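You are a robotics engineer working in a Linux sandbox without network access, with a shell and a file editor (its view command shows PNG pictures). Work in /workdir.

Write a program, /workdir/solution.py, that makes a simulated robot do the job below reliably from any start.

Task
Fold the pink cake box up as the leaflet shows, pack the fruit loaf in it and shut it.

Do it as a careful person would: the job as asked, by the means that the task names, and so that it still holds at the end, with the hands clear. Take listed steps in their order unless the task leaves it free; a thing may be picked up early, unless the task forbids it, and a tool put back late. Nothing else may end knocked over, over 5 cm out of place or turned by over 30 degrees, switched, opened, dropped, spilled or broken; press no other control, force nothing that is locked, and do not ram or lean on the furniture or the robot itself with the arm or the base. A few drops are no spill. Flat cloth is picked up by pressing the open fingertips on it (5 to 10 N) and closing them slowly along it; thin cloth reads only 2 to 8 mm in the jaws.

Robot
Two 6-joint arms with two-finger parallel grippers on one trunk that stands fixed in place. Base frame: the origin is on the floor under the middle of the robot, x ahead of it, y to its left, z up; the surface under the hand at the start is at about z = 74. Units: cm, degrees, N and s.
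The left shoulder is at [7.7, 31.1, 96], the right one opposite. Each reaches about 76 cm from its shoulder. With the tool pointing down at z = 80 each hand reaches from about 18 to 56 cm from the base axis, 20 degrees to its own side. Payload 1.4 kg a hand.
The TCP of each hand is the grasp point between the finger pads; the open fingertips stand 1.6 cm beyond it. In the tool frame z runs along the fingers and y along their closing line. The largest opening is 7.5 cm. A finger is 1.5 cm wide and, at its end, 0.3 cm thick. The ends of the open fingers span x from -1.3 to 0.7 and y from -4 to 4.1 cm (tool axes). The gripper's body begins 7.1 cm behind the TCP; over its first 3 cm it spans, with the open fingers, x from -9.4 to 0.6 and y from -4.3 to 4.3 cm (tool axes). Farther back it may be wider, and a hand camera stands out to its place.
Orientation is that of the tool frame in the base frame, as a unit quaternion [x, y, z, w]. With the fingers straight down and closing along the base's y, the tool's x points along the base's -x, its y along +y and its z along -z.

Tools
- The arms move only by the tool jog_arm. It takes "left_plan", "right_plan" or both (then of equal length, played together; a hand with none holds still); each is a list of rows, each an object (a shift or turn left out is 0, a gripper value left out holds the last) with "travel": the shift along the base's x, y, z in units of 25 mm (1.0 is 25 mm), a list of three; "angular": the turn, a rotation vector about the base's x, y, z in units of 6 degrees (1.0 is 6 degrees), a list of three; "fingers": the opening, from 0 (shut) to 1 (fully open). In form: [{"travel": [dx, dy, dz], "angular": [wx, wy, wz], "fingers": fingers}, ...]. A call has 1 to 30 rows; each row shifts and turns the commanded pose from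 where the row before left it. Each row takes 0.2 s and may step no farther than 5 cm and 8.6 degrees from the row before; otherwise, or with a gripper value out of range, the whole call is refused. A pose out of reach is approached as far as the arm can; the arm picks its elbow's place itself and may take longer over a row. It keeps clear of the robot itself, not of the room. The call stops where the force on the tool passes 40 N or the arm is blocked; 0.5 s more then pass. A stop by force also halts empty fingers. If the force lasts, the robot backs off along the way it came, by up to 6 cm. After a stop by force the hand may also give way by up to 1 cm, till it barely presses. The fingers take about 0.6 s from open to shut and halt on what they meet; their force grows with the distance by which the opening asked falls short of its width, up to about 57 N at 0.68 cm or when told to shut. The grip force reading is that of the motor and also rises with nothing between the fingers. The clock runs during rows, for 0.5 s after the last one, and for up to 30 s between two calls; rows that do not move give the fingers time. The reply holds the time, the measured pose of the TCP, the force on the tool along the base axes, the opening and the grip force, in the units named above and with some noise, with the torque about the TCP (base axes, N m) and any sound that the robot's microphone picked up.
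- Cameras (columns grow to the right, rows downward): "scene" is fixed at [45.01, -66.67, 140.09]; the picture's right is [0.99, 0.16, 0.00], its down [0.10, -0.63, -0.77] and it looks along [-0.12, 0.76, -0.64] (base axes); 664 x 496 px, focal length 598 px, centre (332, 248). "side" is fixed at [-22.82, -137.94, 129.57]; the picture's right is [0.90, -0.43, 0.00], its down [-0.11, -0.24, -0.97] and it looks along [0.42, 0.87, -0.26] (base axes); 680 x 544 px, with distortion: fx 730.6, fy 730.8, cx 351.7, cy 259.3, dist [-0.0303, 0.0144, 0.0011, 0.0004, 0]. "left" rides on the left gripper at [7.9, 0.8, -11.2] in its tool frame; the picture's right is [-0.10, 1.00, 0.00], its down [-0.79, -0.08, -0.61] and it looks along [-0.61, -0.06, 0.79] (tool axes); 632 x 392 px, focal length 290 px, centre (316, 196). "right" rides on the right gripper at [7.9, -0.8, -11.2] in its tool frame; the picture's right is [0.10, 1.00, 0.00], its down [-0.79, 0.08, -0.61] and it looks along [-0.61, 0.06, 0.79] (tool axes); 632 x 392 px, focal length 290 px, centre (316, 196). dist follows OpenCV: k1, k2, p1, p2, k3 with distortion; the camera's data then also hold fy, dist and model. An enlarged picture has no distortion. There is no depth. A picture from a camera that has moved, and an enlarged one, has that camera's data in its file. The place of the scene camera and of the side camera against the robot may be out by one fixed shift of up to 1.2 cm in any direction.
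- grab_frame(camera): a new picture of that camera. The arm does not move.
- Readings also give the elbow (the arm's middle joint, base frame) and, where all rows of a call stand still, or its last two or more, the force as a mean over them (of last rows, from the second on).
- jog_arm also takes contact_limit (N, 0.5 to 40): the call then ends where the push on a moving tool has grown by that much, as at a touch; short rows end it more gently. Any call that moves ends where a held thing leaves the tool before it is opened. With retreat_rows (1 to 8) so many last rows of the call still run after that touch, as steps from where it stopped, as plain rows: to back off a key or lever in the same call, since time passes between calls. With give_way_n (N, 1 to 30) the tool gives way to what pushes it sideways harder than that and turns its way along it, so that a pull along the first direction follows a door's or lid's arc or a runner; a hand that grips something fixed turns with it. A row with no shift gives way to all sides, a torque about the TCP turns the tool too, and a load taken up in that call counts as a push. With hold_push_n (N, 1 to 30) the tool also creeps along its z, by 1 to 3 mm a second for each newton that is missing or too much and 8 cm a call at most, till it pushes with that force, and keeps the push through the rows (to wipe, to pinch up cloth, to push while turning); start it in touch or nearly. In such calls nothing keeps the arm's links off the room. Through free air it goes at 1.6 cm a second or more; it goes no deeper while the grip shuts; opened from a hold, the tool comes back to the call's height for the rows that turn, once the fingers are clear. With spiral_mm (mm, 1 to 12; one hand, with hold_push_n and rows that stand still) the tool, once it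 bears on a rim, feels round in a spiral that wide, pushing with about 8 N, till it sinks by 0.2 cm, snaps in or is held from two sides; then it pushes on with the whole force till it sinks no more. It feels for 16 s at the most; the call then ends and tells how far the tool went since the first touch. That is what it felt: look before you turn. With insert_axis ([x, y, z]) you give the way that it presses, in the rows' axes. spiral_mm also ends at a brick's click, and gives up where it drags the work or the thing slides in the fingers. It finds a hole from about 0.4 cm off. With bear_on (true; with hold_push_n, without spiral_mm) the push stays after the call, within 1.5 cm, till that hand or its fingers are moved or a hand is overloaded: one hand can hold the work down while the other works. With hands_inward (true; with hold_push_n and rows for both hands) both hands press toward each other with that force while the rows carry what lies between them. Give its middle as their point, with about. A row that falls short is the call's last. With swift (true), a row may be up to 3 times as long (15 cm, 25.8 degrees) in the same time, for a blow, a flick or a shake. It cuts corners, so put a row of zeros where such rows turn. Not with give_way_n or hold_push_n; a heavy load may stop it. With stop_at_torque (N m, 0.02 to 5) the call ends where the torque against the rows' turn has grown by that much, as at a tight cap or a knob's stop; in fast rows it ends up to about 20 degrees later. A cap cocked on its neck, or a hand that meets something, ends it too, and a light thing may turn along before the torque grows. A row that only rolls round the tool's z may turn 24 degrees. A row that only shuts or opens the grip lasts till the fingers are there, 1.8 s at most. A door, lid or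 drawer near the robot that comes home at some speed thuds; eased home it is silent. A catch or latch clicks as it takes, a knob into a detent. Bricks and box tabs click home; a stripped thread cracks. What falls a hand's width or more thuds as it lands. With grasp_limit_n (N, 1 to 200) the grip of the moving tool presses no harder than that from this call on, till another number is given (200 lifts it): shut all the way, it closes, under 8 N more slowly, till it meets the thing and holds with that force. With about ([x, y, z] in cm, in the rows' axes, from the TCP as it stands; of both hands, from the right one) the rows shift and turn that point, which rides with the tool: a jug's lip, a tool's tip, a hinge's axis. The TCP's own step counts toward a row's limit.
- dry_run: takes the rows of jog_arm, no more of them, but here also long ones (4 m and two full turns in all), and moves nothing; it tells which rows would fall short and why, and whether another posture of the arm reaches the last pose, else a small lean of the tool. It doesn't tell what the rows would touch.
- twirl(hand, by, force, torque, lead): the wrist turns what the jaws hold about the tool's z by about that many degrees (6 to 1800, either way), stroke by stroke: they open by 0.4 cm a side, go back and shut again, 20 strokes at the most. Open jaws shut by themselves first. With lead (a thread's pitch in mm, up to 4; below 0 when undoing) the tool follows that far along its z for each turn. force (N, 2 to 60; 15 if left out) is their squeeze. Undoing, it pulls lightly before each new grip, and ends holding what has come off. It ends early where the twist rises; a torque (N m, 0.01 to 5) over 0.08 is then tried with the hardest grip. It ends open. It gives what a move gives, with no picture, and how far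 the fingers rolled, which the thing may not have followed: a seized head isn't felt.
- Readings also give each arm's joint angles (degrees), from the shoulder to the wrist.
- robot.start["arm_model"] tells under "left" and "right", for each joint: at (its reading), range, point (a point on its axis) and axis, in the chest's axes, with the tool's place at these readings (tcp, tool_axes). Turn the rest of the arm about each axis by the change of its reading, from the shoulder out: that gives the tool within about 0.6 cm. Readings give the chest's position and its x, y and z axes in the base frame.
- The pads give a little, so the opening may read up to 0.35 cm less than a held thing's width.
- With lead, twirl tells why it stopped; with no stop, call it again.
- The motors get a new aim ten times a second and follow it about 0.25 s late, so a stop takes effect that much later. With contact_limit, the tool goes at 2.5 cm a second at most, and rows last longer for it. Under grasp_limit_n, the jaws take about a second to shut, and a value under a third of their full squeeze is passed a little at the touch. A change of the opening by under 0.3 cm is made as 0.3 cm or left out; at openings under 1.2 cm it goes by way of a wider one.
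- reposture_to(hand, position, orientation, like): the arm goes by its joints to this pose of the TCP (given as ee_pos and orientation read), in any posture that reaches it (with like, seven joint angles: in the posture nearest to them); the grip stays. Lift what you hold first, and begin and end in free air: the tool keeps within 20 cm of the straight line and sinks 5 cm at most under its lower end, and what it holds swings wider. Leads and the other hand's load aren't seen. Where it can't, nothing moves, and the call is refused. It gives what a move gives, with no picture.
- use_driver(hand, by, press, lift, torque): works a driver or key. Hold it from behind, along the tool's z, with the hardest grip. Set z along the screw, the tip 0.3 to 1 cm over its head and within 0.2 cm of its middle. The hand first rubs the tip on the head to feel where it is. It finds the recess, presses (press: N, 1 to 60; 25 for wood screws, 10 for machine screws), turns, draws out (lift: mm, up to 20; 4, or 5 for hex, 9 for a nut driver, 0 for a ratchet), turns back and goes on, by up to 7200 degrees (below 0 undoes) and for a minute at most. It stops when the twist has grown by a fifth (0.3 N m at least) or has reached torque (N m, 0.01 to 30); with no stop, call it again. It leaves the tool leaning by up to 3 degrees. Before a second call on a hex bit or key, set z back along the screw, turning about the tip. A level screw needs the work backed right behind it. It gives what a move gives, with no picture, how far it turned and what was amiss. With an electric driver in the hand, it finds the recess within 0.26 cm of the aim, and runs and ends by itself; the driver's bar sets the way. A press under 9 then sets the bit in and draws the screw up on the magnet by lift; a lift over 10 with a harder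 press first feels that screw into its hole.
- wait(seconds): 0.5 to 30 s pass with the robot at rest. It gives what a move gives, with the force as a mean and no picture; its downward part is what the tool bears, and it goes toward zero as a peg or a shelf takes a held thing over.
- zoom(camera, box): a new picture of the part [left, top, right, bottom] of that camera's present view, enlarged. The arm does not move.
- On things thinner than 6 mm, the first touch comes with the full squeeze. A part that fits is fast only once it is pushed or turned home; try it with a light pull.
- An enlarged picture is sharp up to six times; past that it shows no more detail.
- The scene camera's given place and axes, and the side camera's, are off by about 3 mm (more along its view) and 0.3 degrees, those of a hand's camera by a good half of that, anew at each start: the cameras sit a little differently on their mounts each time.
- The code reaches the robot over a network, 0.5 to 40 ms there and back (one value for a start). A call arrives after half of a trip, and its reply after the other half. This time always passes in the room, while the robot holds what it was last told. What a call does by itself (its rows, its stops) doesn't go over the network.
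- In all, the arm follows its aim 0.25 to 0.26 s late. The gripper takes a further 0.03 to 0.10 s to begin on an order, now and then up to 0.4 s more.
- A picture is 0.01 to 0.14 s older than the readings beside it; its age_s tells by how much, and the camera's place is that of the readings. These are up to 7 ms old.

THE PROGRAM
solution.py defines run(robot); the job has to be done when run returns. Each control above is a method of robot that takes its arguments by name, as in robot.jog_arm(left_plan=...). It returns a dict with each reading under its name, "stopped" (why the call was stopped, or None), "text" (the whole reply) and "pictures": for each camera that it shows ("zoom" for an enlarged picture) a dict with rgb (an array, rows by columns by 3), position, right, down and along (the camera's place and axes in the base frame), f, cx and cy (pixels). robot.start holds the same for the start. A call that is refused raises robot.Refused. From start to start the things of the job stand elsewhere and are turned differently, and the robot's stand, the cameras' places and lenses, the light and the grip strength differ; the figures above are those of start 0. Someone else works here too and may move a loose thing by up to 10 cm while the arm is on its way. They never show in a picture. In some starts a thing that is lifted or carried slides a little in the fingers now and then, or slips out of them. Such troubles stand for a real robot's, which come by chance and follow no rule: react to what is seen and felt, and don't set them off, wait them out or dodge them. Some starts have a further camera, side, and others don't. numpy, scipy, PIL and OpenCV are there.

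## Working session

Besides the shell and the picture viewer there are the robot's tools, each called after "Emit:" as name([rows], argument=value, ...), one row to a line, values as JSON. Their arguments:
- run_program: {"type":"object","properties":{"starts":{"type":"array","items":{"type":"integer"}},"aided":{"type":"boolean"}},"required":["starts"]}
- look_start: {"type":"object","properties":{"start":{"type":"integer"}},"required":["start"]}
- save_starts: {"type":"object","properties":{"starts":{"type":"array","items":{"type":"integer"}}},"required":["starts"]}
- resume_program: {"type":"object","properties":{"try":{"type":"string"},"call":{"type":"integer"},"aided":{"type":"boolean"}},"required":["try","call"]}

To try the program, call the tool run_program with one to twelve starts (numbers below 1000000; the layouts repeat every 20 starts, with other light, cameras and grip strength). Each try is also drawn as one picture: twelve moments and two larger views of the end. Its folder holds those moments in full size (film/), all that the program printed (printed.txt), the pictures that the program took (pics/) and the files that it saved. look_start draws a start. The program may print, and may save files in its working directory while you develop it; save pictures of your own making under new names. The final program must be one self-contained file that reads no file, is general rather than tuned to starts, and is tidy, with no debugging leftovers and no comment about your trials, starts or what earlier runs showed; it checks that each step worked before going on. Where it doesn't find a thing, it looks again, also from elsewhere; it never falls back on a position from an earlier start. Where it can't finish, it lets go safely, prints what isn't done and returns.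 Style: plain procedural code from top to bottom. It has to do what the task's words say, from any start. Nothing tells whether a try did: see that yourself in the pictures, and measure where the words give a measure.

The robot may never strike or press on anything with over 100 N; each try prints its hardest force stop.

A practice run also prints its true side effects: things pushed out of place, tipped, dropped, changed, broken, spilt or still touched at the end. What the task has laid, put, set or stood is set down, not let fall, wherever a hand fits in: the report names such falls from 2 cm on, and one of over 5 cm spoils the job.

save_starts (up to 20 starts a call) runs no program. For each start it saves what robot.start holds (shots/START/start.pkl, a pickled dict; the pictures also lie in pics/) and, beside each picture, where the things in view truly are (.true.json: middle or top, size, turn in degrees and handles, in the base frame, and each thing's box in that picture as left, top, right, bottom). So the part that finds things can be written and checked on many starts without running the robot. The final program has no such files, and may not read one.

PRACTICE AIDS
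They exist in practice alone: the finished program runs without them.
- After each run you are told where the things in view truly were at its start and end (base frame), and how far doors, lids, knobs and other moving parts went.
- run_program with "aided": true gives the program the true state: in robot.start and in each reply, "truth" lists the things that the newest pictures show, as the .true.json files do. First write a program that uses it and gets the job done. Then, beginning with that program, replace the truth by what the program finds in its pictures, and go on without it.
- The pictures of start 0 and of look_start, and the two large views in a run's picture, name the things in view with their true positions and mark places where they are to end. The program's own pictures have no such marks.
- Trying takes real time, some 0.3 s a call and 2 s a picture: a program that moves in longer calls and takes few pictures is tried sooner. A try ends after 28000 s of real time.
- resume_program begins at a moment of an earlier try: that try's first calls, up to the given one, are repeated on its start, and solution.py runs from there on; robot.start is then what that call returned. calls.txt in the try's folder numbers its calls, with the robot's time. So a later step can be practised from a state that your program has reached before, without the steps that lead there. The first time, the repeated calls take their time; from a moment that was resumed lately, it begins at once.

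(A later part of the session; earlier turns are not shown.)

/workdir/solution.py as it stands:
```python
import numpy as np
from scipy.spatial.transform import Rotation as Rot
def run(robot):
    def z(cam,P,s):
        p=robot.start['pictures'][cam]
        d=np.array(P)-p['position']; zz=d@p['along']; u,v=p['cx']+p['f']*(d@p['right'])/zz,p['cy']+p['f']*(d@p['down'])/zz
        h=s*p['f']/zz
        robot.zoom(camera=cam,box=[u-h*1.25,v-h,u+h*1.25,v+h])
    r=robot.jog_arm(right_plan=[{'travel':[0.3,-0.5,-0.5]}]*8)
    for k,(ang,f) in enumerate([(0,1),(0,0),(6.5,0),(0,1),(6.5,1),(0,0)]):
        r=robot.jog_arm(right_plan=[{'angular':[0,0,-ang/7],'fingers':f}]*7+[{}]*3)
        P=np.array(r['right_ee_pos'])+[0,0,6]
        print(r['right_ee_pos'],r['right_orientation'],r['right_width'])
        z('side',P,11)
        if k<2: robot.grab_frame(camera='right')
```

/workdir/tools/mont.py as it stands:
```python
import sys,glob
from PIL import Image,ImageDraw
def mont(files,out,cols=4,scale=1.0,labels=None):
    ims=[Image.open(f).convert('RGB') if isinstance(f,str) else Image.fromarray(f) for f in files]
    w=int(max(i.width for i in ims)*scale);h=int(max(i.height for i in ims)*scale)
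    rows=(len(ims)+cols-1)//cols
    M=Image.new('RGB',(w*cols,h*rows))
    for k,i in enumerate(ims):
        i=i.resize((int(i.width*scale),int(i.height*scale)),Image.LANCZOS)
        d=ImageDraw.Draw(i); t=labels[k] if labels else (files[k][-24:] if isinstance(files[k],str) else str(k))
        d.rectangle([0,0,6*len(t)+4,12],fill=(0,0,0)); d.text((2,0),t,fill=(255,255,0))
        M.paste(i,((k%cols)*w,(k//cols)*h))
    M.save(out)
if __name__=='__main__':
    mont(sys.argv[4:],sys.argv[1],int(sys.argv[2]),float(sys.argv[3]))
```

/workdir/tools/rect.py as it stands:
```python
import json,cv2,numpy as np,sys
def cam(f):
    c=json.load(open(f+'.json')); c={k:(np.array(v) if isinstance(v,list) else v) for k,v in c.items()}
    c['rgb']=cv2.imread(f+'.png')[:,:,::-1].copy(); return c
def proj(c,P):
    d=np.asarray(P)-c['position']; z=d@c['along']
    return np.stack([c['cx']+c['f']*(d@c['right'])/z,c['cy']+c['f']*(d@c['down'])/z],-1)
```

View /workdir/v/a.png

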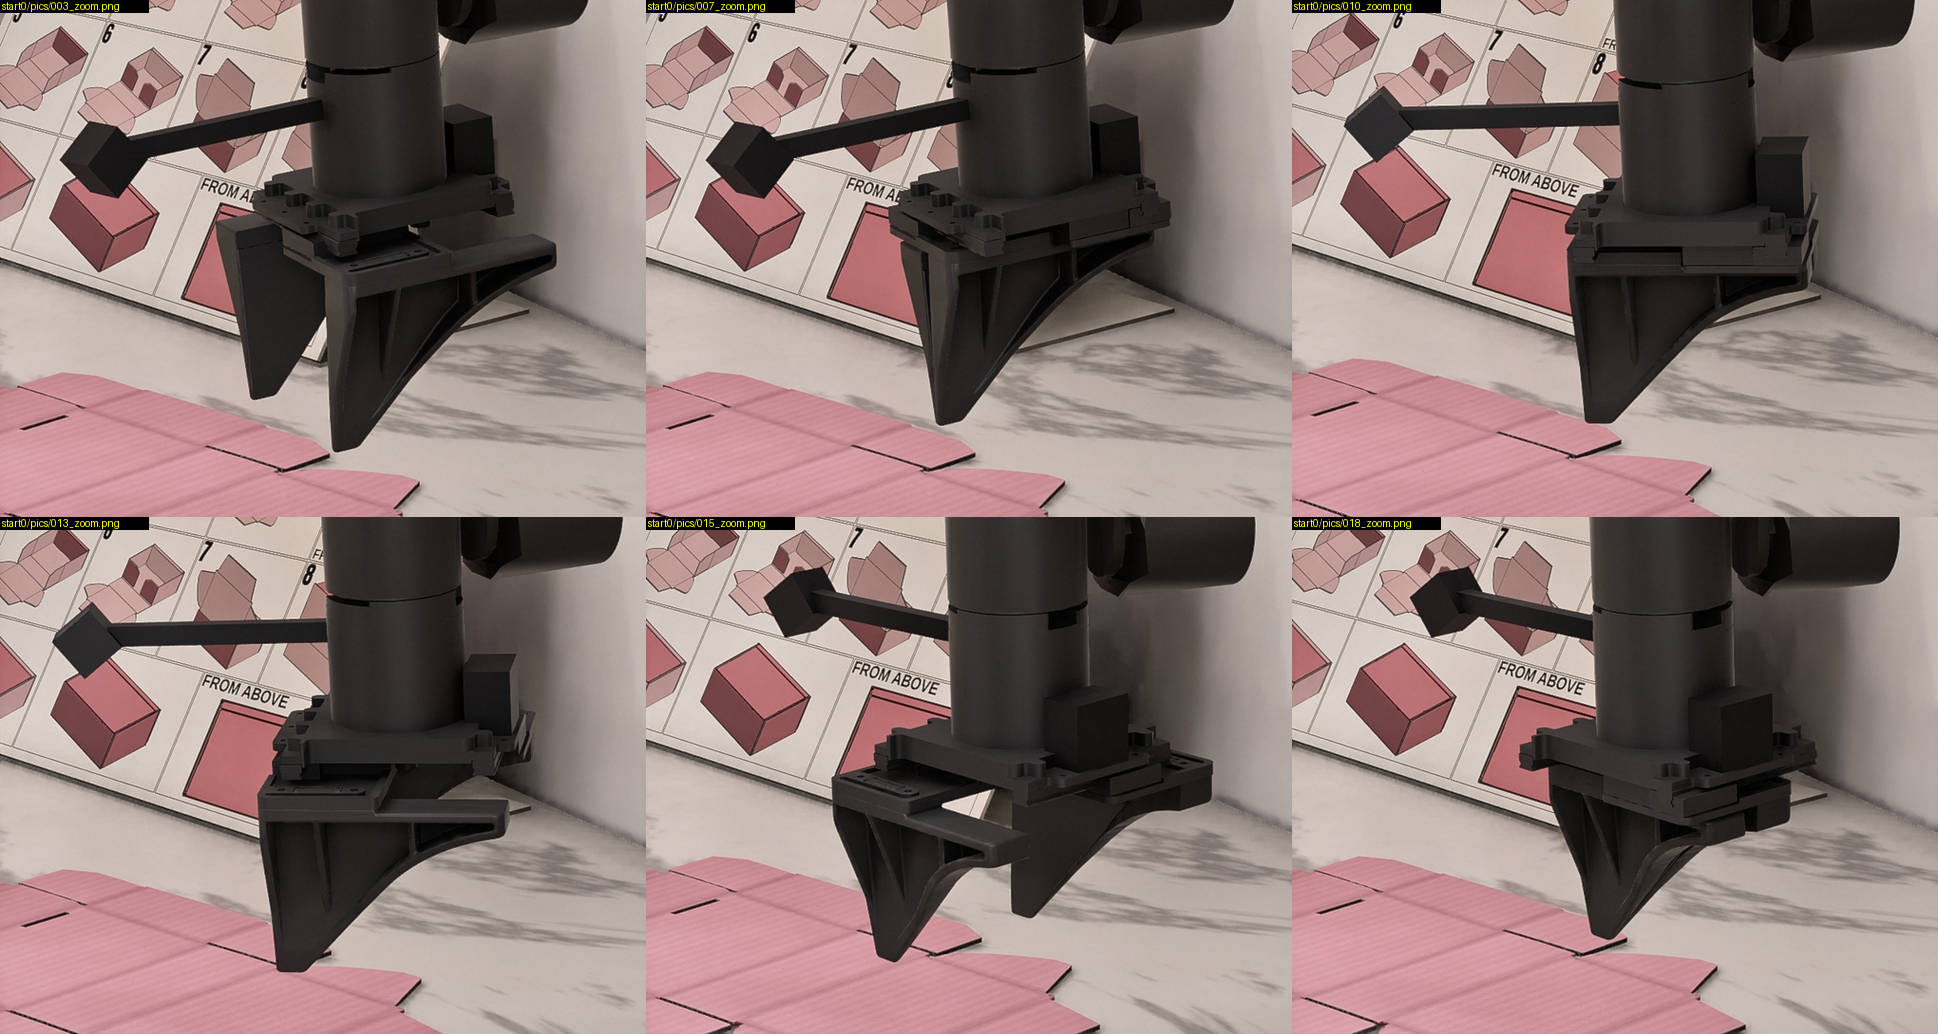

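View /workdir/v/b.png

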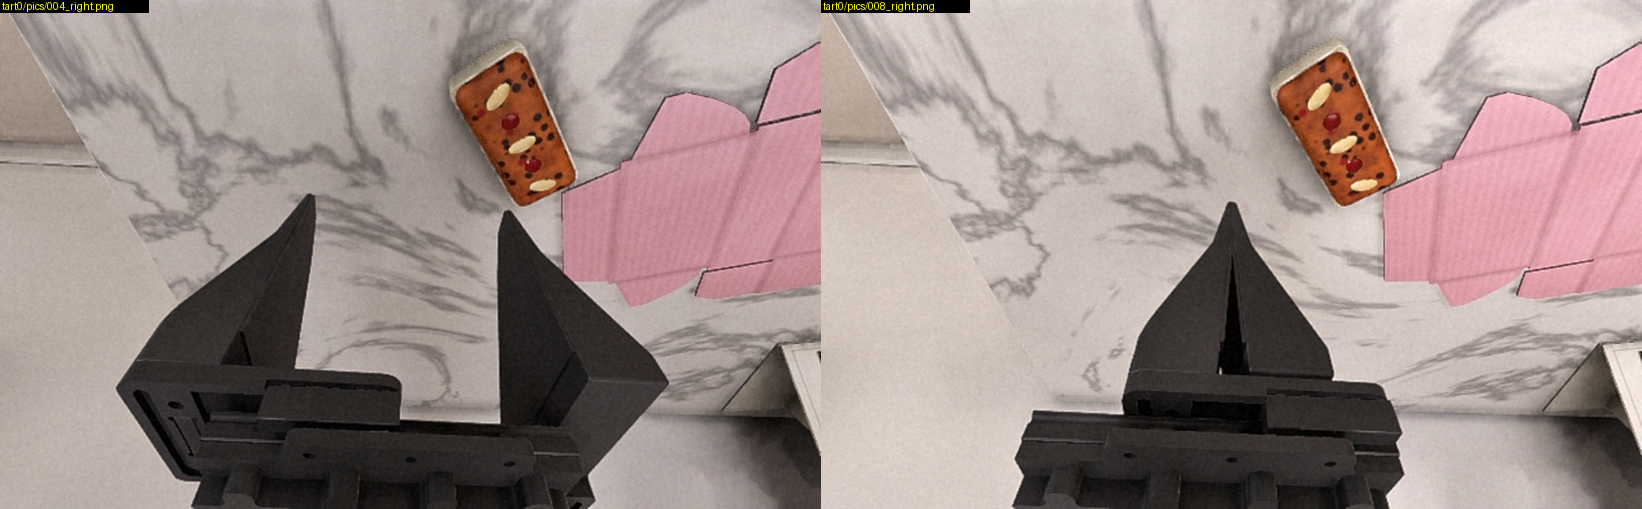

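```bash
cd /workdir; mkdir -p src; cat > src/kin.py <<'E'
import numpy as np
from scipy.spatial.transform import Rotation as Rot

HANDS = ('left', 'right')
JOINTS = [0, 1, 3, 4, 5, 6]


def pose(R=None, p=None):
    T = np.eye(4)
    if R is not None:
        T[:3, :3] = R
    if p is not None:
        T[:3, 3] = p
    return T


def turn(axis, deg):
    a = np.asarray(axis, float)
    a = a / np.linalg.norm(a)
    K = np.array([[0, -a[2], a[1]], [a[2], 0, -a[0]], [-a[1], a[0], 0]])
    t = np.radians(deg)
    return np.eye(3) + np.sin(t) * K + (1 - np.cos(t)) * K @ K


def hinge(point, axis, deg):
    R = turn(axis, deg)
    return pose(R, np.asarray(point) - R @ np.asarray(point, float))


def rotvec(R):
    return Rot.from_matrix(R).as_rotvec(degrees=True)


def read_pose(r, hand):
    return pose(Rot.from_quat(r[hand + '_orientation']).as_matrix(), r[hand + '_ee_pos'])


def read_joints(r, hand):
    return np.array(r[hand + '_joint angles'], float)[JOINTS]


def load_arm(start, hand):
    m = start['arm_model'][hand]
    C = np.array(start['chest axes'], float).T
    o = np.array(start['chest position'], float)
    U, _, Vt = np.linalg.svd(C @ np.array(m['tool_axes'], float).T)
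    axes = np.array(m['axis'], float)[JOINTS] @ C.T
    return {'at': np.array(m['at'])[JOINTS], 'range': np.array(m['range'])[JOINTS],
            'point': np.array(m['point'])[JOINTS] @ C.T + o,
            'axis': axes / np.linalg.norm(axes, axis=1)[:, None],
            'tool': pose(U @ Vt, C @ np.array(m['tcp']) + o)}


def forward(arm, q, jac=False):
    T = np.eye(4)
    pts, axs = [], []
    for p, a, d in zip(arm['point'], arm['axis'], q - arm['at']):
        pts.append(T[:3, :3] @ p + T[:3, 3])
        axs.append(T[:3, :3] @ a)
        T = T @ hinge(p, a, d)
    T = T @ arm['tool']
    if not jac:
        return T
    axs = np.array(axs)
    return T, np.vstack([np.radians(np.cross(axs, T[:3, 3] - np.array(pts))).T, axs.T]), np.array(pts)


def inverse(arm, T, q):
    q = np.array(q, float)
    for _ in range(40):
        F, J, _ = forward(arm, q, True)
        e = np.r_[T[:3, 3] - F[:3, 3], rotvec(T[:3, :3] @ F[:3, :3].T)]
        if np.abs(e).max() < 1e-3:
            break
        step = np.linalg.solve(J.T @ J + 1e-4 * np.eye(6), J.T @ e)
        q += step * min(1, 20 / np.abs(step).max())
    return q, np.abs(e).max()
E
cat > src/exp1.py <<'E'
import pickle
def run(robot):
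    rng=np.random.default_rng(0)
    log=[]
    cmd={h:read_pose(robot.start,h) for h in HANDS}
    def go(h,T,speed=2.0,extra=0,**k):
        d=T[:3,3]-cmd[h][:3,3]; w=rotvec(T[:3,:3]@cmd[h][:3,:3].T)
        n=int(max(1,np.ceil(np.linalg.norm(d)/speed),np.ceil(np.linalg.norm(w)/6)))
        r=robot.jog_arm(**{h+'_plan':[{'travel':list(d/n/2.5),'angular':list(w/n/6)}]*n+[{}]*extra})
        cmd[h]=T.copy()
        log.append((h,T.copy(),{k:v for k,v in r.items() if k not in('truth','text')}))
        return r
    D=np.diag([-1.,1,-1])
    go('left',pose(D,[30,40,95]))
    go('right',pose(D,[35,-10,88]))
    for i in range(3): go('right',cmd['right'])
    for ax in range(3):
        for s in [1]*10+[-1]*14:
            T=cmd['right'].copy(); T[ax,3]+=0.25*s; go('right',T)
    for i in range(30):
        T=pose(turn([0,0,1],rng.uniform(-40,70))@turn(np.r_[rng.normal(size=2),0],rng.uniform(0,25))@D,[rng.uniform(28,42),rng.uniform(-15,15),rng.uniform(84,92)])
        go('right',T); go('right',T)
        log[-1][2]['pic']=robot.grab_frame(camera='right')['pictures']['right']
    pickle.dump((robot.start,log),open('exp1.pkl','wb'))
E
cat src/kin.py src/exp1.py > solution.py
```

```text
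(no output)
```

Emit:
run_program(starts=[7], aided=true)

```text
start 7: the program ran to its end; ended at 151 s after 167 calls; force stops 0; side effects: none; picture: runs/005_start7/film.png
truly, at the start (base frame, cm): pink cake box middle [41.9, 6.2, 74.1], turned -88.0 degrees; fruit loaf middle [43.1, -11.9, 75.5], turned 178.0 degrees; pink cake box inside top [42.0, 6.2, 74.3], turned -88.0 degrees; pink cake box left front ear middle [33.7, 16.1, 74.1], turned to -0.0 degrees (shut 90.0, open 0.0); pink cake box wall top middle [31.1, 5.7, 74.1], turned to -0.0 degrees (shut 90.0, open 0.0); pink cake box inner wall middle [28.1, 5.6, 74.1], turned to 0.0 degrees (shut 90.0, open 0.0); pink cake box front wall middle [34.0, 5.8, 74.1], turned to -0.0 degrees (shut 90.0, open 0.0); pink cake box right front ear middle [34.6, -4.5, 74.1], turned to -0.0 degrees (shut 90.0, open 0.0); pink cake box left side middle [41.4, 16.5, 74.1], turned to -0.0 degrees (shut 90.0, open 0.0); pink cake box right side middle [42.3, -4.1, 74.1], turned to -0.0 degrees (shut 90.0, open 0.0); pink cake box left back ear middle [49.2, 16.8, 74.1], turned to 0.0 degrees (shut 90.0, open 0.0); pink cake box back wall middle [49.7, 6.5, 74.1], turned to -0.0 degrees (shut 90.0, open 0.0); pink cake box right back ear middle [50.1, -3.8, 74.1], turned to 0.0 degrees (shut 90.0, open 0.0); pink cake box left lid wing middle [56.8, 15.8, 74.1], turned to 0.0 degrees (shut 90.0, open 0.0); pink cake box lid middle [57.0, 6.8, 74.1], turned to -0.0 degrees (shut 90.0, open 0.0); pink cake box right lid wing middle [57.6, -2.2, 74.1], turned to 0.0 degrees (shut 90.0, open 0.0)
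truly, at the end (base frame, cm): pink cake box middle [41.9, 6.2, 74.1], turned -88.0 degrees; fruit loaf middle [43.1, -11.9, 75.5], turned 178.0 degrees; pink cake box inside top [42.0, 6.2, 74.3], turned -88.0 degrees; pink cake box right front ear middle [34.6, -4.5, 74.1], turned to -0.0 degrees (shut 90.0, open 0.0); pink cake box right side middle [42.3, -4.1, 74.1], turned to -0.0 degrees (shut 90.0, open 0.0); pink cake box wall top middle [31.1, 5.7, 74.1], turned to -0.0 degrees (shut 90.0, open 0.0); pink cake box front wall middle [34.0, 5.8, 74.1], turned to -0.0 degrees (shut 90.0, open 0.0); pink cake box inner wall middle [28.1, 5.6, 74.1], turned to 0.0 degrees (shut 90.0, open 0.0); pink cake box right back ear middle [50.1, -3.8, 74.1], turned to 0.0 degrees (shut 90.0, open 0.0); pink cake box back wall middle [49.7, 6.5, 74.1], turned to -0.0 degrees (shut 90.0, open 0.0); pink cake box left front ear middle [33.7, 16.1, 74.1], turned to -0.0 degrees (shut 90.0, open 0.0); pink cake box left side middle [41.4, 16.5, 74.1], turned to -0.0 degrees (shut 90.0, open 0.0); pink cake box right lid wing middle [57.6, -2.2, 74.1], turned to 0.0 degrees (shut 90.0, open 0.0); pink cake box left back ear middle [49.2, 16.8, 74.1], turned to 0.0 degrees (shut 90.0, open 0.0); pink cake box lid middle [57.0, 6.8, 74.1], turned to -0.0 degrees (shut 90.0, open 0.0); pink cake box left lid wing middle [56.8, 15.8, 74.1], turned to 0.0 degrees (shut 90.0, open 0.0)
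truly, parts that move: pink cake box left front ear turns from 90 (shut) to 0 (open) degrees: -0 at the start, -0 to -0 on the way, -0 at the end; pink cake box wall top turns from 90 (shut) to 0 (open) degrees: -0 at the start, -0 to -0 on the way, -0 at the end; pink cake box inner wall turns from 90 (shut) to 0 (open) degrees: 0 at the start, 0 to 0 on the way, 0 at the end; pink cake box front wall turns from 90 (shut) to 0 (open) degrees: -0 at the start, -0 to -0 on the way, -0 at the end; pink cake box right front ear turns from 90 (shut) to 0 (open) degrees: -0 at the start, -0 to -0 on the way, -0 at the end; pink cake box left side turns from 90 (shut) to 0 (open) degrees: -0 at the start, -0 to -0 on the way, -0 at the end; pink cake box right side turns from 90 (shut) to 0 (open) degrees: -0 at the start, -0 to -0 on the way, -0 at the end; pink cake box left back ear turns from 90 (shut) to 0 (open) degrees: 0 at the start, 0 to 0 on the way, 0 at the end
```

```bash
cd /workdir; ls runs/005*
```

```text
calls.txt
exp1.pkl
film
film.png
pics
printed.txt
solution.py
```

```bash
cd /workdir; cat > /tmp/a.py <<'E'
import sys;sys.path.insert(0,'src')
from kin import *
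import pickle
np.set_printoptions(precision=2,suppress=True,linewidth=200)
st,log=pickle.load(open('runs/005_start7/exp1.pkl','rb'))
arm=load_arm(st,'right')
for i,(h,T,r) in enumerate(log):
    if h!='right':continue
    M=read_pose(r,h);q=read_joints(r,h)
    qc,e=inverse(arm,T,q); qm,_=inverse(arm,M,q)
    if i<8 or (i<78 and i%3==0) or (i>=77 and i<107):
        print(i,T[:3,3],'err',M[:3,3]-T[:3,3],'dq',qm-qc,'fk',round(np.abs(qm-q).max(),2),'F',np.array(r['right_force']))
print(log[-1][2].keys())
E
python3 /tmp/a.py
```

```text
1 [ 35. -10.  88.] err [-1.13 -0.35  0.23] dq [ 0.31 -1.01  1.31  1.32 -0.43 -0.39] fk 0.11 F [-5.4 -2.7 -0.8]
2 [ 35. -10.  88.] err [-0.91 -0.25  0.32] dq [ 0.28 -1.04  1.04  1.1  -0.39 -0.41] fk 0.11 F [-5.  -1.  -0.2]
3 [ 35. -10.  88.] err [-0.9  -0.25  0.32] dq [ 0.27 -1.02  1.01  1.11 -0.39 -0.42] fk 0.11 F [-5.2 -2.2 -0.7]
4 [ 35. -10.  88.] err [-0.89 -0.25  0.33] dq [ 0.26 -1.01  0.97  1.14 -0.39 -0.43] fk 0.11 F [-4.5 -3.1 -1.2]
5 [ 35.25 -10.    88.  ] err [-0.88 -0.07  0.47] dq [ 0.43 -1.32  1.04  0.9  -0.51 -0.26] fk 0.04 F [-4.4 -2.4  0.9]
6 [ 35.5 -10.   88. ] err [-0.86 -0.03  0.45] dq [ 0.44 -1.49  1.32  0.55 -0.49 -0.02] fk 0.11 F [-5.1 -2.2 -0.2]
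7 [ 35.75 -10.    88.  ] err [-0.86 -0.01  0.38] dq [ 0.45 -1.44  1.42  0.4  -0.49  0.11] fk 0.09 F [-5.5 -2.4  0. ]
9 [ 36.25 -10.    88.  ] err [-0.64  0.03  0.37] dq [ 0.3  -1.51  1.49 -0.11 -0.45  0.42] fk 0.11 F [-5.1 -1.5 -0.5]
12 [ 37. -10.  88.] err [-0.47  0.28  0.32] dq [ 0.49 -1.39  1.38 -0.63 -0.42  0.61] fk 0.12 F [-5.6 -2.3 -0.8]
15 [ 37.25 -10.    88.  ] err [0.1  0.42 0.43] dq [ 0.27 -0.94  0.32 -0.78 -0.39  0.39] fk 0.15 F [-3.5 -2.2 -0.2]
18 [ 36.5 -10.   88. ] err [0.37 0.26 0.09] dq [-0.1   0.48 -1.01  0.04 -0.38 -0.1 ] fk 0.04 F [3.2 1.7 1.2]
21 [ 35.75 -10.    88.  ] err [ 0.02 -0.16 -0.67] dq [-0.35  1.85 -1.    0.77 -0.4  -0.7 ] fk 0.17 F [ 5.   1.4 -0.3]
24 [ 35. -10.  88.] err [-0.11 -0.32 -0.73] dq [-0.46  1.98 -0.91  1.06 -0.44 -1.04] fk 0.18 F [5.5 1.8 0.6]
27 [ 34.25 -10.    88.  ] err [-0.09 -0.22 -0.61] dq [-0.36  2.04 -1.23  1.32 -0.47 -0.94] fk 0.07 F [ 5.9  1.7 -1.1]
30 [34.  -9.5 88. ] err [-0.27 -0.4  -0.64] dq [-0.43  1.43 -0.26  0.85 -0.44 -1.01] fk 0.14 F [ 3.1  0.6 -0.5]
33 [34.   -8.75 88.  ] err [-0.6  -0.59 -0.64] dq [-0.4   0.62  0.98  0.42 -0.47 -0.98] fk 0.22 F [-0.7 -0.9 -1.7]
36 [34. -8. 88.] err [-0.35 -0.46 -0.2 ] dq [-0.42 -0.11  0.84  0.19 -0.47 -1.  ] fk 0.08 F [-2.1 -3.3 -1.1]
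39 [34.   -7.75 88.  ] err [-0.27 -0.13  0.05] dq [-0.11 -0.42  0.62 -0.01 -0.54 -0.68] fk 0.04 F [-2.5 -1.4 -1. ]
42 [34.  -8.5 88. ] err [-0.1   0.38  0.07] dq [ 0.36  0.35 -0.64  0.38 -0.48  0.14] fk 0.1 F [ 0.6  1.4 -0.1]
45 [34.   -9.25 88.  ] err [-0.25  0.37 -0.34] dq [ 0.5   1.26 -0.89  0.78 -0.34  0.72] fk 0.06 F [3.1 2.4 0.7]
48 [ 34. -10.  88.] err [-0.38  0.16 -0.66] dq [ 0.3   1.95 -0.96  1.19 -0.42  0.52] fk 0.1 F [4.6 4.4 0.2]
51 [ 34.   -10.75  88.  ] err [-0.39  0.22 -0.67] dq [ 0.4   2.   -0.99  1.16 -0.38  0.62] fk 0.04 F [4.6 3.7 0. ]
54 [ 34.  -11.   88.5] err [-0.38  0.17 -1.05] dq [ 0.35  1.98 -0.08  0.03 -0.35  0.46] fk 0.13 F [ 3.7  2.2 -1.4]
57 [ 34.   -11.    89.25] err [-0.42  0.14 -1.48] dq [ 0.33  1.96  0.94 -1.14 -0.39  0.44] fk 0.08 F [ 1.2  1.  -1.9]
60 [ 34. -11.  90.] err [-0.49  0.08 -1.46] dq [ 0.28  1.77  1.19 -1.1  -0.44  0.39] fk 0.04 F [-1.1  0.3 -2.8]
63 [ 34.   -11.    90.25] err [-0.34  0.14 -1.17] dq [ 0.27  1.82  0.41 -0.46 -0.39  0.38] fk 0.06 F [-0.2  0.4 -2.6]
66 [ 34.  -11.   89.5] err [-0.3   0.18 -0.43] dq [ 0.27  1.4  -0.73  0.95 -0.43  0.38] fk 0.04 F [3.7 2.5 0.5]
69 [ 34.   -11.    88.75] err [-0.29  0.17 -0.09] dq [ 0.28  0.88 -0.84  1.22 -0.35  0.39] fk 0.14 F [3.3 2.6 0.3]
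72 [ 34. -11.  88.] err [-0.19  0.23  0.23] dq [ 0.27  0.53 -1.16  1.48 -0.37  0.39] fk 0.12 F [2.1 1.1 1.2]
75 [ 34.   -11.    87.25] err [-0.11  0.27  0.48] dq [ 0.24  0.01 -1.07  1.35 -0.43  0.35] fk 0.07 F [1.9 3.2 0.1]
77 [39.39 12.38 88.85] err [-1.34 -7.23  0.16] dq [-5.03 -2.69 -0.29  0.09 -0.47  6.19] fk 0.29 F [2.1 1.8 2. ]
78 [39.39 12.38 88.85] err [-1.55 -7.47 -0.05] dq [-5.05 -2.52 -0.    0.61 -0.47  6.16] fk 0.11 F [-0.9 -0.4  1. ]
79 [28.04 10.72 84.27] err [-2.85 -8.98 -1.89] dq [ -3.58 -15.71  30.52 -11.92  -2.66   5.64] fk 0.13 F [ 2.1  3.3 -1.4]
80 [28.04 10.72 84.27] err [-2.65 -8.92 -2.01] dq [ -3.52 -15.92  31.23 -13.19  -1.96   5.98] fk 0.05 F [ 1.4  1.4 -1.6]
81 [32.2  -2.32 84.23] err [-1.46 -7.67 -1.14] dq [ -7.2  -12.87  22.41 -11.52   0.29   4.23] fk 0.12 F [ 2.5  3.2 -0.3]
82 [32.2  -2.32 84.23] err [-1.57 -7.72 -1.17] dq [ -7.25 -12.94  22.58 -11.51  -0.15   3.41] fk 0.12 F [ 3.9  3.1 -1.2]
83 [33.37 14.92 91.85] err [ -1.61 -12.08  -2.  ] dq [ -4.95 -22.46  40.17 -21.17   7.96 -10.22] fk 0.17 F [-4.6 -6.8 -1.2]
84 [33.37 14.92 91.85] err [ -1.72 -12.17  -1.96] dq [ -5.   -22.4   40.08 -20.66   7.8   -9.69] fk 0.08 F [-4.7 -6.7 -2.1]
85 [29.89  6.64 88.2 ] err [ -2.66 -12.4   -2.92] dq [ -7.57 -25.26  44.97 -23.67  -0.49 -10.  ] fk 0.2 F [2.4 3.3 0.1]
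86 [29.89  6.64 88.2 ] err [ -2.4  -12.1   -2.87] dq [ -7.56 -25.22  44.86 -24.48  -0.8  -11.1 ] fk 0.02 F [2.9 3.9 0. ]
87 [33.01  2.15 86.57] err [ -2.45 -11.35  -2.38] dq [ -5.87 -35.9   68.33 -42.01   4.43 -14.09] fk 0.14 F [-3.  -3.3 -0.5]
88 [33.01  2.15 86.57] err [ -2.62 -11.55  -2.29] dq [ -5.82 -35.91  68.31 -41.2    4.77 -13.06] fk 0.13 F [-2.5 -3.6  0.4]
89 [31.18  3.7  84.67] err [ -1.89 -12.07  -1.94] dq [-11.37 -21.21  39.01 -20.28   1.54 -12.48] fk 0.11 F [0.8 0.1 1.2]
90 [31.18  3.7  84.67] err [ -1.95 -11.91  -1.91] dq [-11.39 -21.18  39.08 -20.49   0.64 -13.34] fk 0.06 F [-0.4  0.1  0.8]
91 [28.82 -4.92 85.2 ] err [ -2.86 -11.78  -2.5 ] dq [-19.56 -17.04  26.29  -8.33 -10.97 -20.28] fk 0.12 F [ 3.   2.7 -0.7]
92 [28.82 -4.92 85.2 ] err [ -2.6  -11.72  -2.49] dq [-19.5  -17.01  26.31  -8.93 -10.89 -21.19] fk 0.07 F [ 3.3  2.3 -0.1]
93 [33.66 -9.04 84.73] err [ -2.17 -11.44  -2.32] dq [-15.72 -17.9   30.86 -21.17  -2.66 -21.87] fk 0.13 F [-4.3 -1.1 -0.1]
94 [33.66 -9.04 84.73] err [ -2.38 -11.52  -2.31] dq [-15.69 -17.85  30.78 -20.53  -2.36 -21.06] fk 0.09 F [-3.9 -0.5  0.9]
95 [41.19 -4.05 84.84] err [ -1.86 -12.41  -1.94] dq [-13.7  -21.41  40.07 -25.45  -1.82 -15.89] fk 0.1 F [-5.4 -2.7 -0.3]
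96 [41.19 -4.05 84.84] err [ -1.95 -12.41  -1.96] dq [-13.68 -21.46  40.2  -25.41  -1.97 -16.2 ] fk 0.08 F [-4.2 -2.5 -0.1]
97 [35.   -2.24 88.96] err [ -1.37 -12.29  -2.38] dq [-12.95 -31.83  59.94 -33.79   2.96 -14.09] fk 0.1 F [-4.8 -1.6 -0.3]
98 [35.   -2.24 88.96] err [ -1.79 -12.42  -2.17] dq [-12.95 -31.93  60.04 -32.75   2.72 -14.28] fk 0.07 F [-4.8 -2.7 -0.8]
99 [34.96  0.88 90.29] err [ -2.6  -11.99  -3.09] dq [ -9.33 -41.94  80.87 -44.19  -4.   -13.44] fk 0.16 F [3.1 3.1 0.4]
100 [34.96  0.88 90.29] err [ -2.49 -12.1   -3.04] dq [ -9.33 -42.04  80.99 -44.28  -3.51 -13.74] fk 0.12 F [ 4.7  4.5 -0.8]
101 [29.61  6.87 91.42] err [ -2.27 -11.88  -3.19] dq [ -4.22 -30.81  56.75 -32.54   2.42 -13.13] fk 0.08 F [ 2.4  3.4 -0.1]
102 [29.61  6.87 91.42] err [ -2.21 -11.85  -3.19] dq [ -4.21 -30.82  56.78 -32.52   2.82 -11.71] fk 0.07 F [ 1.8  3.6 -0.4]
103 [ 41.4  -10.54  91.78] err [ -2.17 -11.71  -2.17] dq [-13.1  -37.62  69.33 -41.15  -1.71 -16.31] fk 0.07 F [-4.9 -2.3 -1.5]
104 [ 41.4  -10.54  91.78] err [ -2.3  -11.84  -2.11] dq [-13.08 -37.57  69.33 -40.52  -1.69 -17.62] fk 0.07 F [-5.3 -2.9 -1. ]
105 [39.23 12.71 86.13] err [ -2.68 -12.99  -1.68] dq [ -7.49 -41.65  80.06 -42.81  -2.9  -12.64] fk 0.09 F [-4.8 -4.2  0. ]
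106 [39.23 12.71 86.13] err [ -2.6  -12.86  -1.67] dq [ -7.49 -41.65  80.03 -43.15  -2.89 -12.22] fk 0.08 F [-3.2 -4.8 -0.6]
dict_keys(['stopped', 'clock', 'left_ee_pos', 'left_orientation', 'left_force', 'left_mean force', 'left_torque', 'left_width', 'left_gripper_force', 'left_joint angles', 'left_elbow', 'right_ee_pos', 'right_orientation', 'right_force', 'right_mean force', 'right_torque', 'right_width', 'right_gripper_force', 'right_joint angles', 'right_elbow', "right joints allow a turn about the tool's z of", 'chest position', 'chest axes', 'head pan, tilt', 'pictures', 'pic'])
```

```bash
cd /workdir; cat > /tmp/a.py <<'E'
import sys;sys.path.insert(0,'src')
from kin import *
import pickle
np.set_printoptions(precision=2,suppress=True,linewidth=200)
st,log=pickle.load(open('runs/005_start7/exp1.pkl','rb'))
arm=load_arm(st,'right')
for i,(h,T,r) in enumerate(log):
    if i>=76 and i<90 and i%2: print(i,r['stopped'],r['right_joint angles'],r['left_ee_pos'],[ (k,v) for k,v in r.items() if k not in log[-1][2]])
for k in arm: print(k,arm[k])
E
python3 /tmp/a.py; sed -n 76,90p runs/005_start7/calls.txt
```

```text
77 None [45.1, 63.7, 0.0, 27.6, 86.0, 89.5, 26.4] [29.75, 39.87, 95.08] [('right hand out of reach, approached as far as the arm can', 'row 9 (row 9: joint 4 at its end (1 is at the shoulder); short by 0.9 cm and 1.0 degrees)')]
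79 None [61.8, 29.1, 0.0, 103.8, 37.6, 103.8, 29.0] [29.77, 39.88, 95.08] []
81 None [43.5, 20.5, 0.0, 115.3, 36.1, 102.3, 14.0] [29.78, 39.89, 95.09] []
83 None [47.6, 49.2, 0.0, 54.0, 86.3, 93.3, 68.6] [29.79, 39.9, 95.09] [('right hand out of reach, approached as far as the arm can', 'row 10 (row 10: joint 4 at its end (1 is at the shoulder); short by 1.2 cm and 4.0 degrees)')]
85 None [47.9, 14.5, 0.0, 117.4, 34.6, 90.8, 9.9] [29.8, 39.91, 95.09] []
87 None [45.4, 31.1, 0.0, 98.5, 58.2, 110.5, 45.5] [29.81, 39.91, 95.09] []
89 None [31.6, 26.4, 0.0, 111.0, 40.5, 69.3, 5.0] [29.82, 39.92, 95.09] []
at [31.12 15.38 93.4  70.57 89.46 30.26]
range [[-148.  173.]
 [ -88.  118.]
 [   2.  175.]
 [ -88.   88.]
 [   2.  178.]
 [-118.  118.]]
point [[  6.   -30.    91.92]
 [  7.71 -28.96  96.01]
 [ 13.71 -25.35 121.46]
 [ 35.23 -12.37 119.26]
 [ 38.68 -10.3  111.9 ]
 [ 35.32 -12.28 108.33]]
axis [[ 0.    0.    1.  ]
 [-0.52  0.86  0.  ]
 [-0.52  0.86  0.  ]
 [-0.52  0.86  0.  ]
 [-0.86 -0.52 -0.01]
 [ 0.    0.01 -1.  ]]
tool [[ -1.    -0.01   0.    30.98]
 [ -0.01   1.     0.01 -12.16]
 [ -0.01   0.01  -1.    95.21]
 [  0.     0.     0.     1.  ]]
76 58.2 s jog_arm
77 58.9 s jog_arm
78 61.3 s jog_arm
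79 62.0 s jog_arm
80 62.0 s grab_frame
81 64.0 s jog_arm
82 64.7 s jog_arm
83 64.7 s grab_frame
84 66.6 s jog_arm
85 67.4 s jog_arm
86 67.4 s grab_frame
87 69.9 s jog_arm
88 70.6 s jog_arm
89 70.6 s grab_frame
90 73.6 s jog_arm
```

View /workdir/runs/005_start7/film.png

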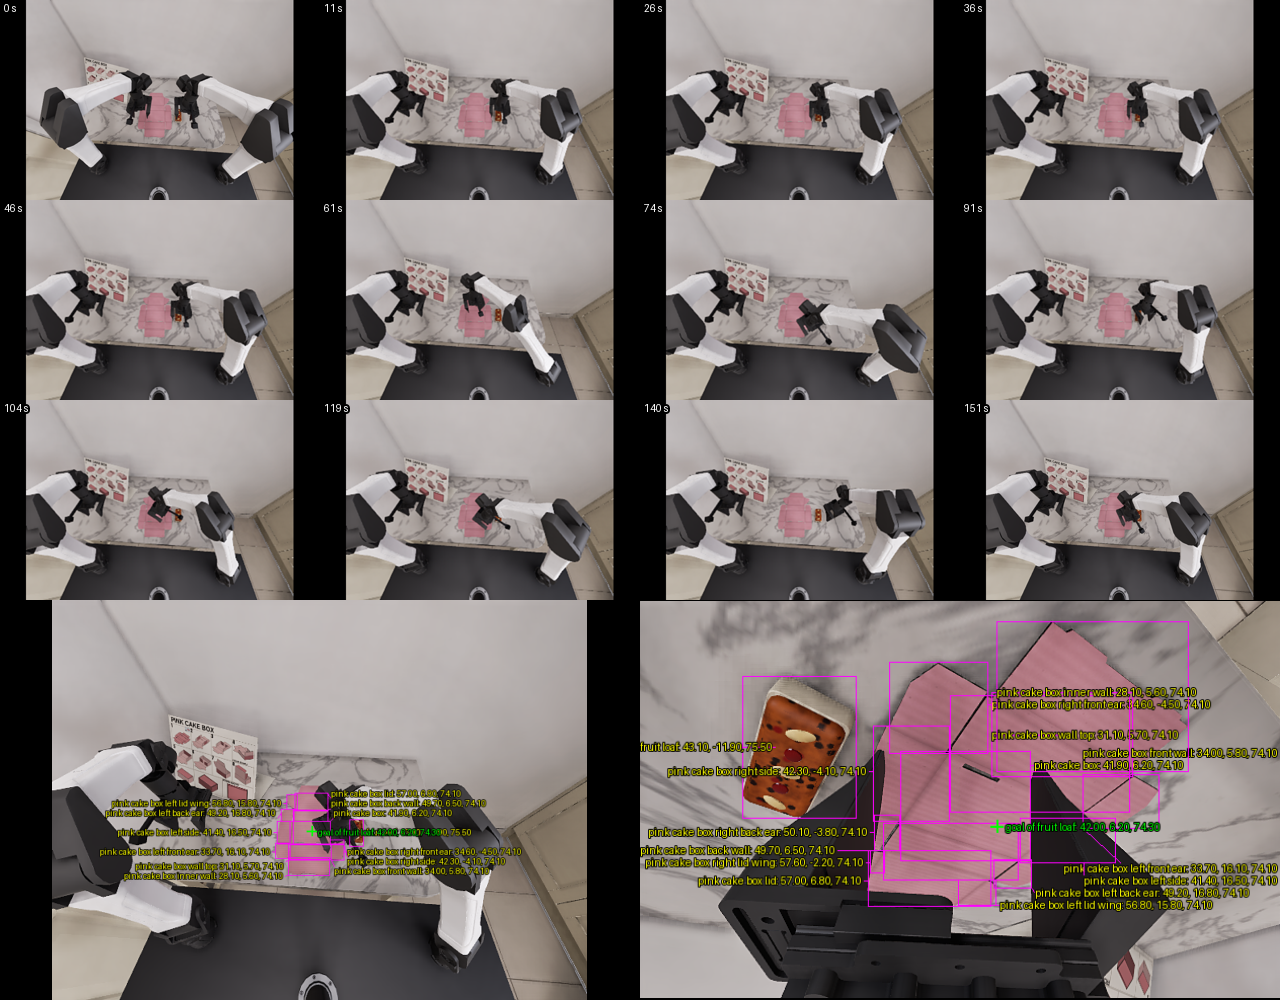

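```bash
cd /workdir; cat > /tmp/a.py <<'E'
import sys;sys.path.insert(0,'tools')
from rect import *
from mont import mont
S=3.2
ims=[]
for s in range(20):
    c=cam(f'shots/{s}/pics/000_scene')
    Y,X=np.meshgrid(np.arange(65,-55,-1/S),np.arange(95,-5,-1/S))
    uv=proj(c,np.stack([X,Y,74+0*X],-1)).astype(np.float32)
    im=cv2.remap(c['rgb'],uv[...,0],uv[...,1],cv2.INTER_LINEAR)
    for x in range(0,95,20): im[int((95-x)*S),::3]=(0,0,255)
    for y in range(-40,61,20): im[::3,int((65-y)*S)]=(0,0,255) if y else (255,0,0)
    ims.append(im)
mont(ims,'v/a.png',5)
E
python3 /tmp/a.py
```

```text
(no output)
```

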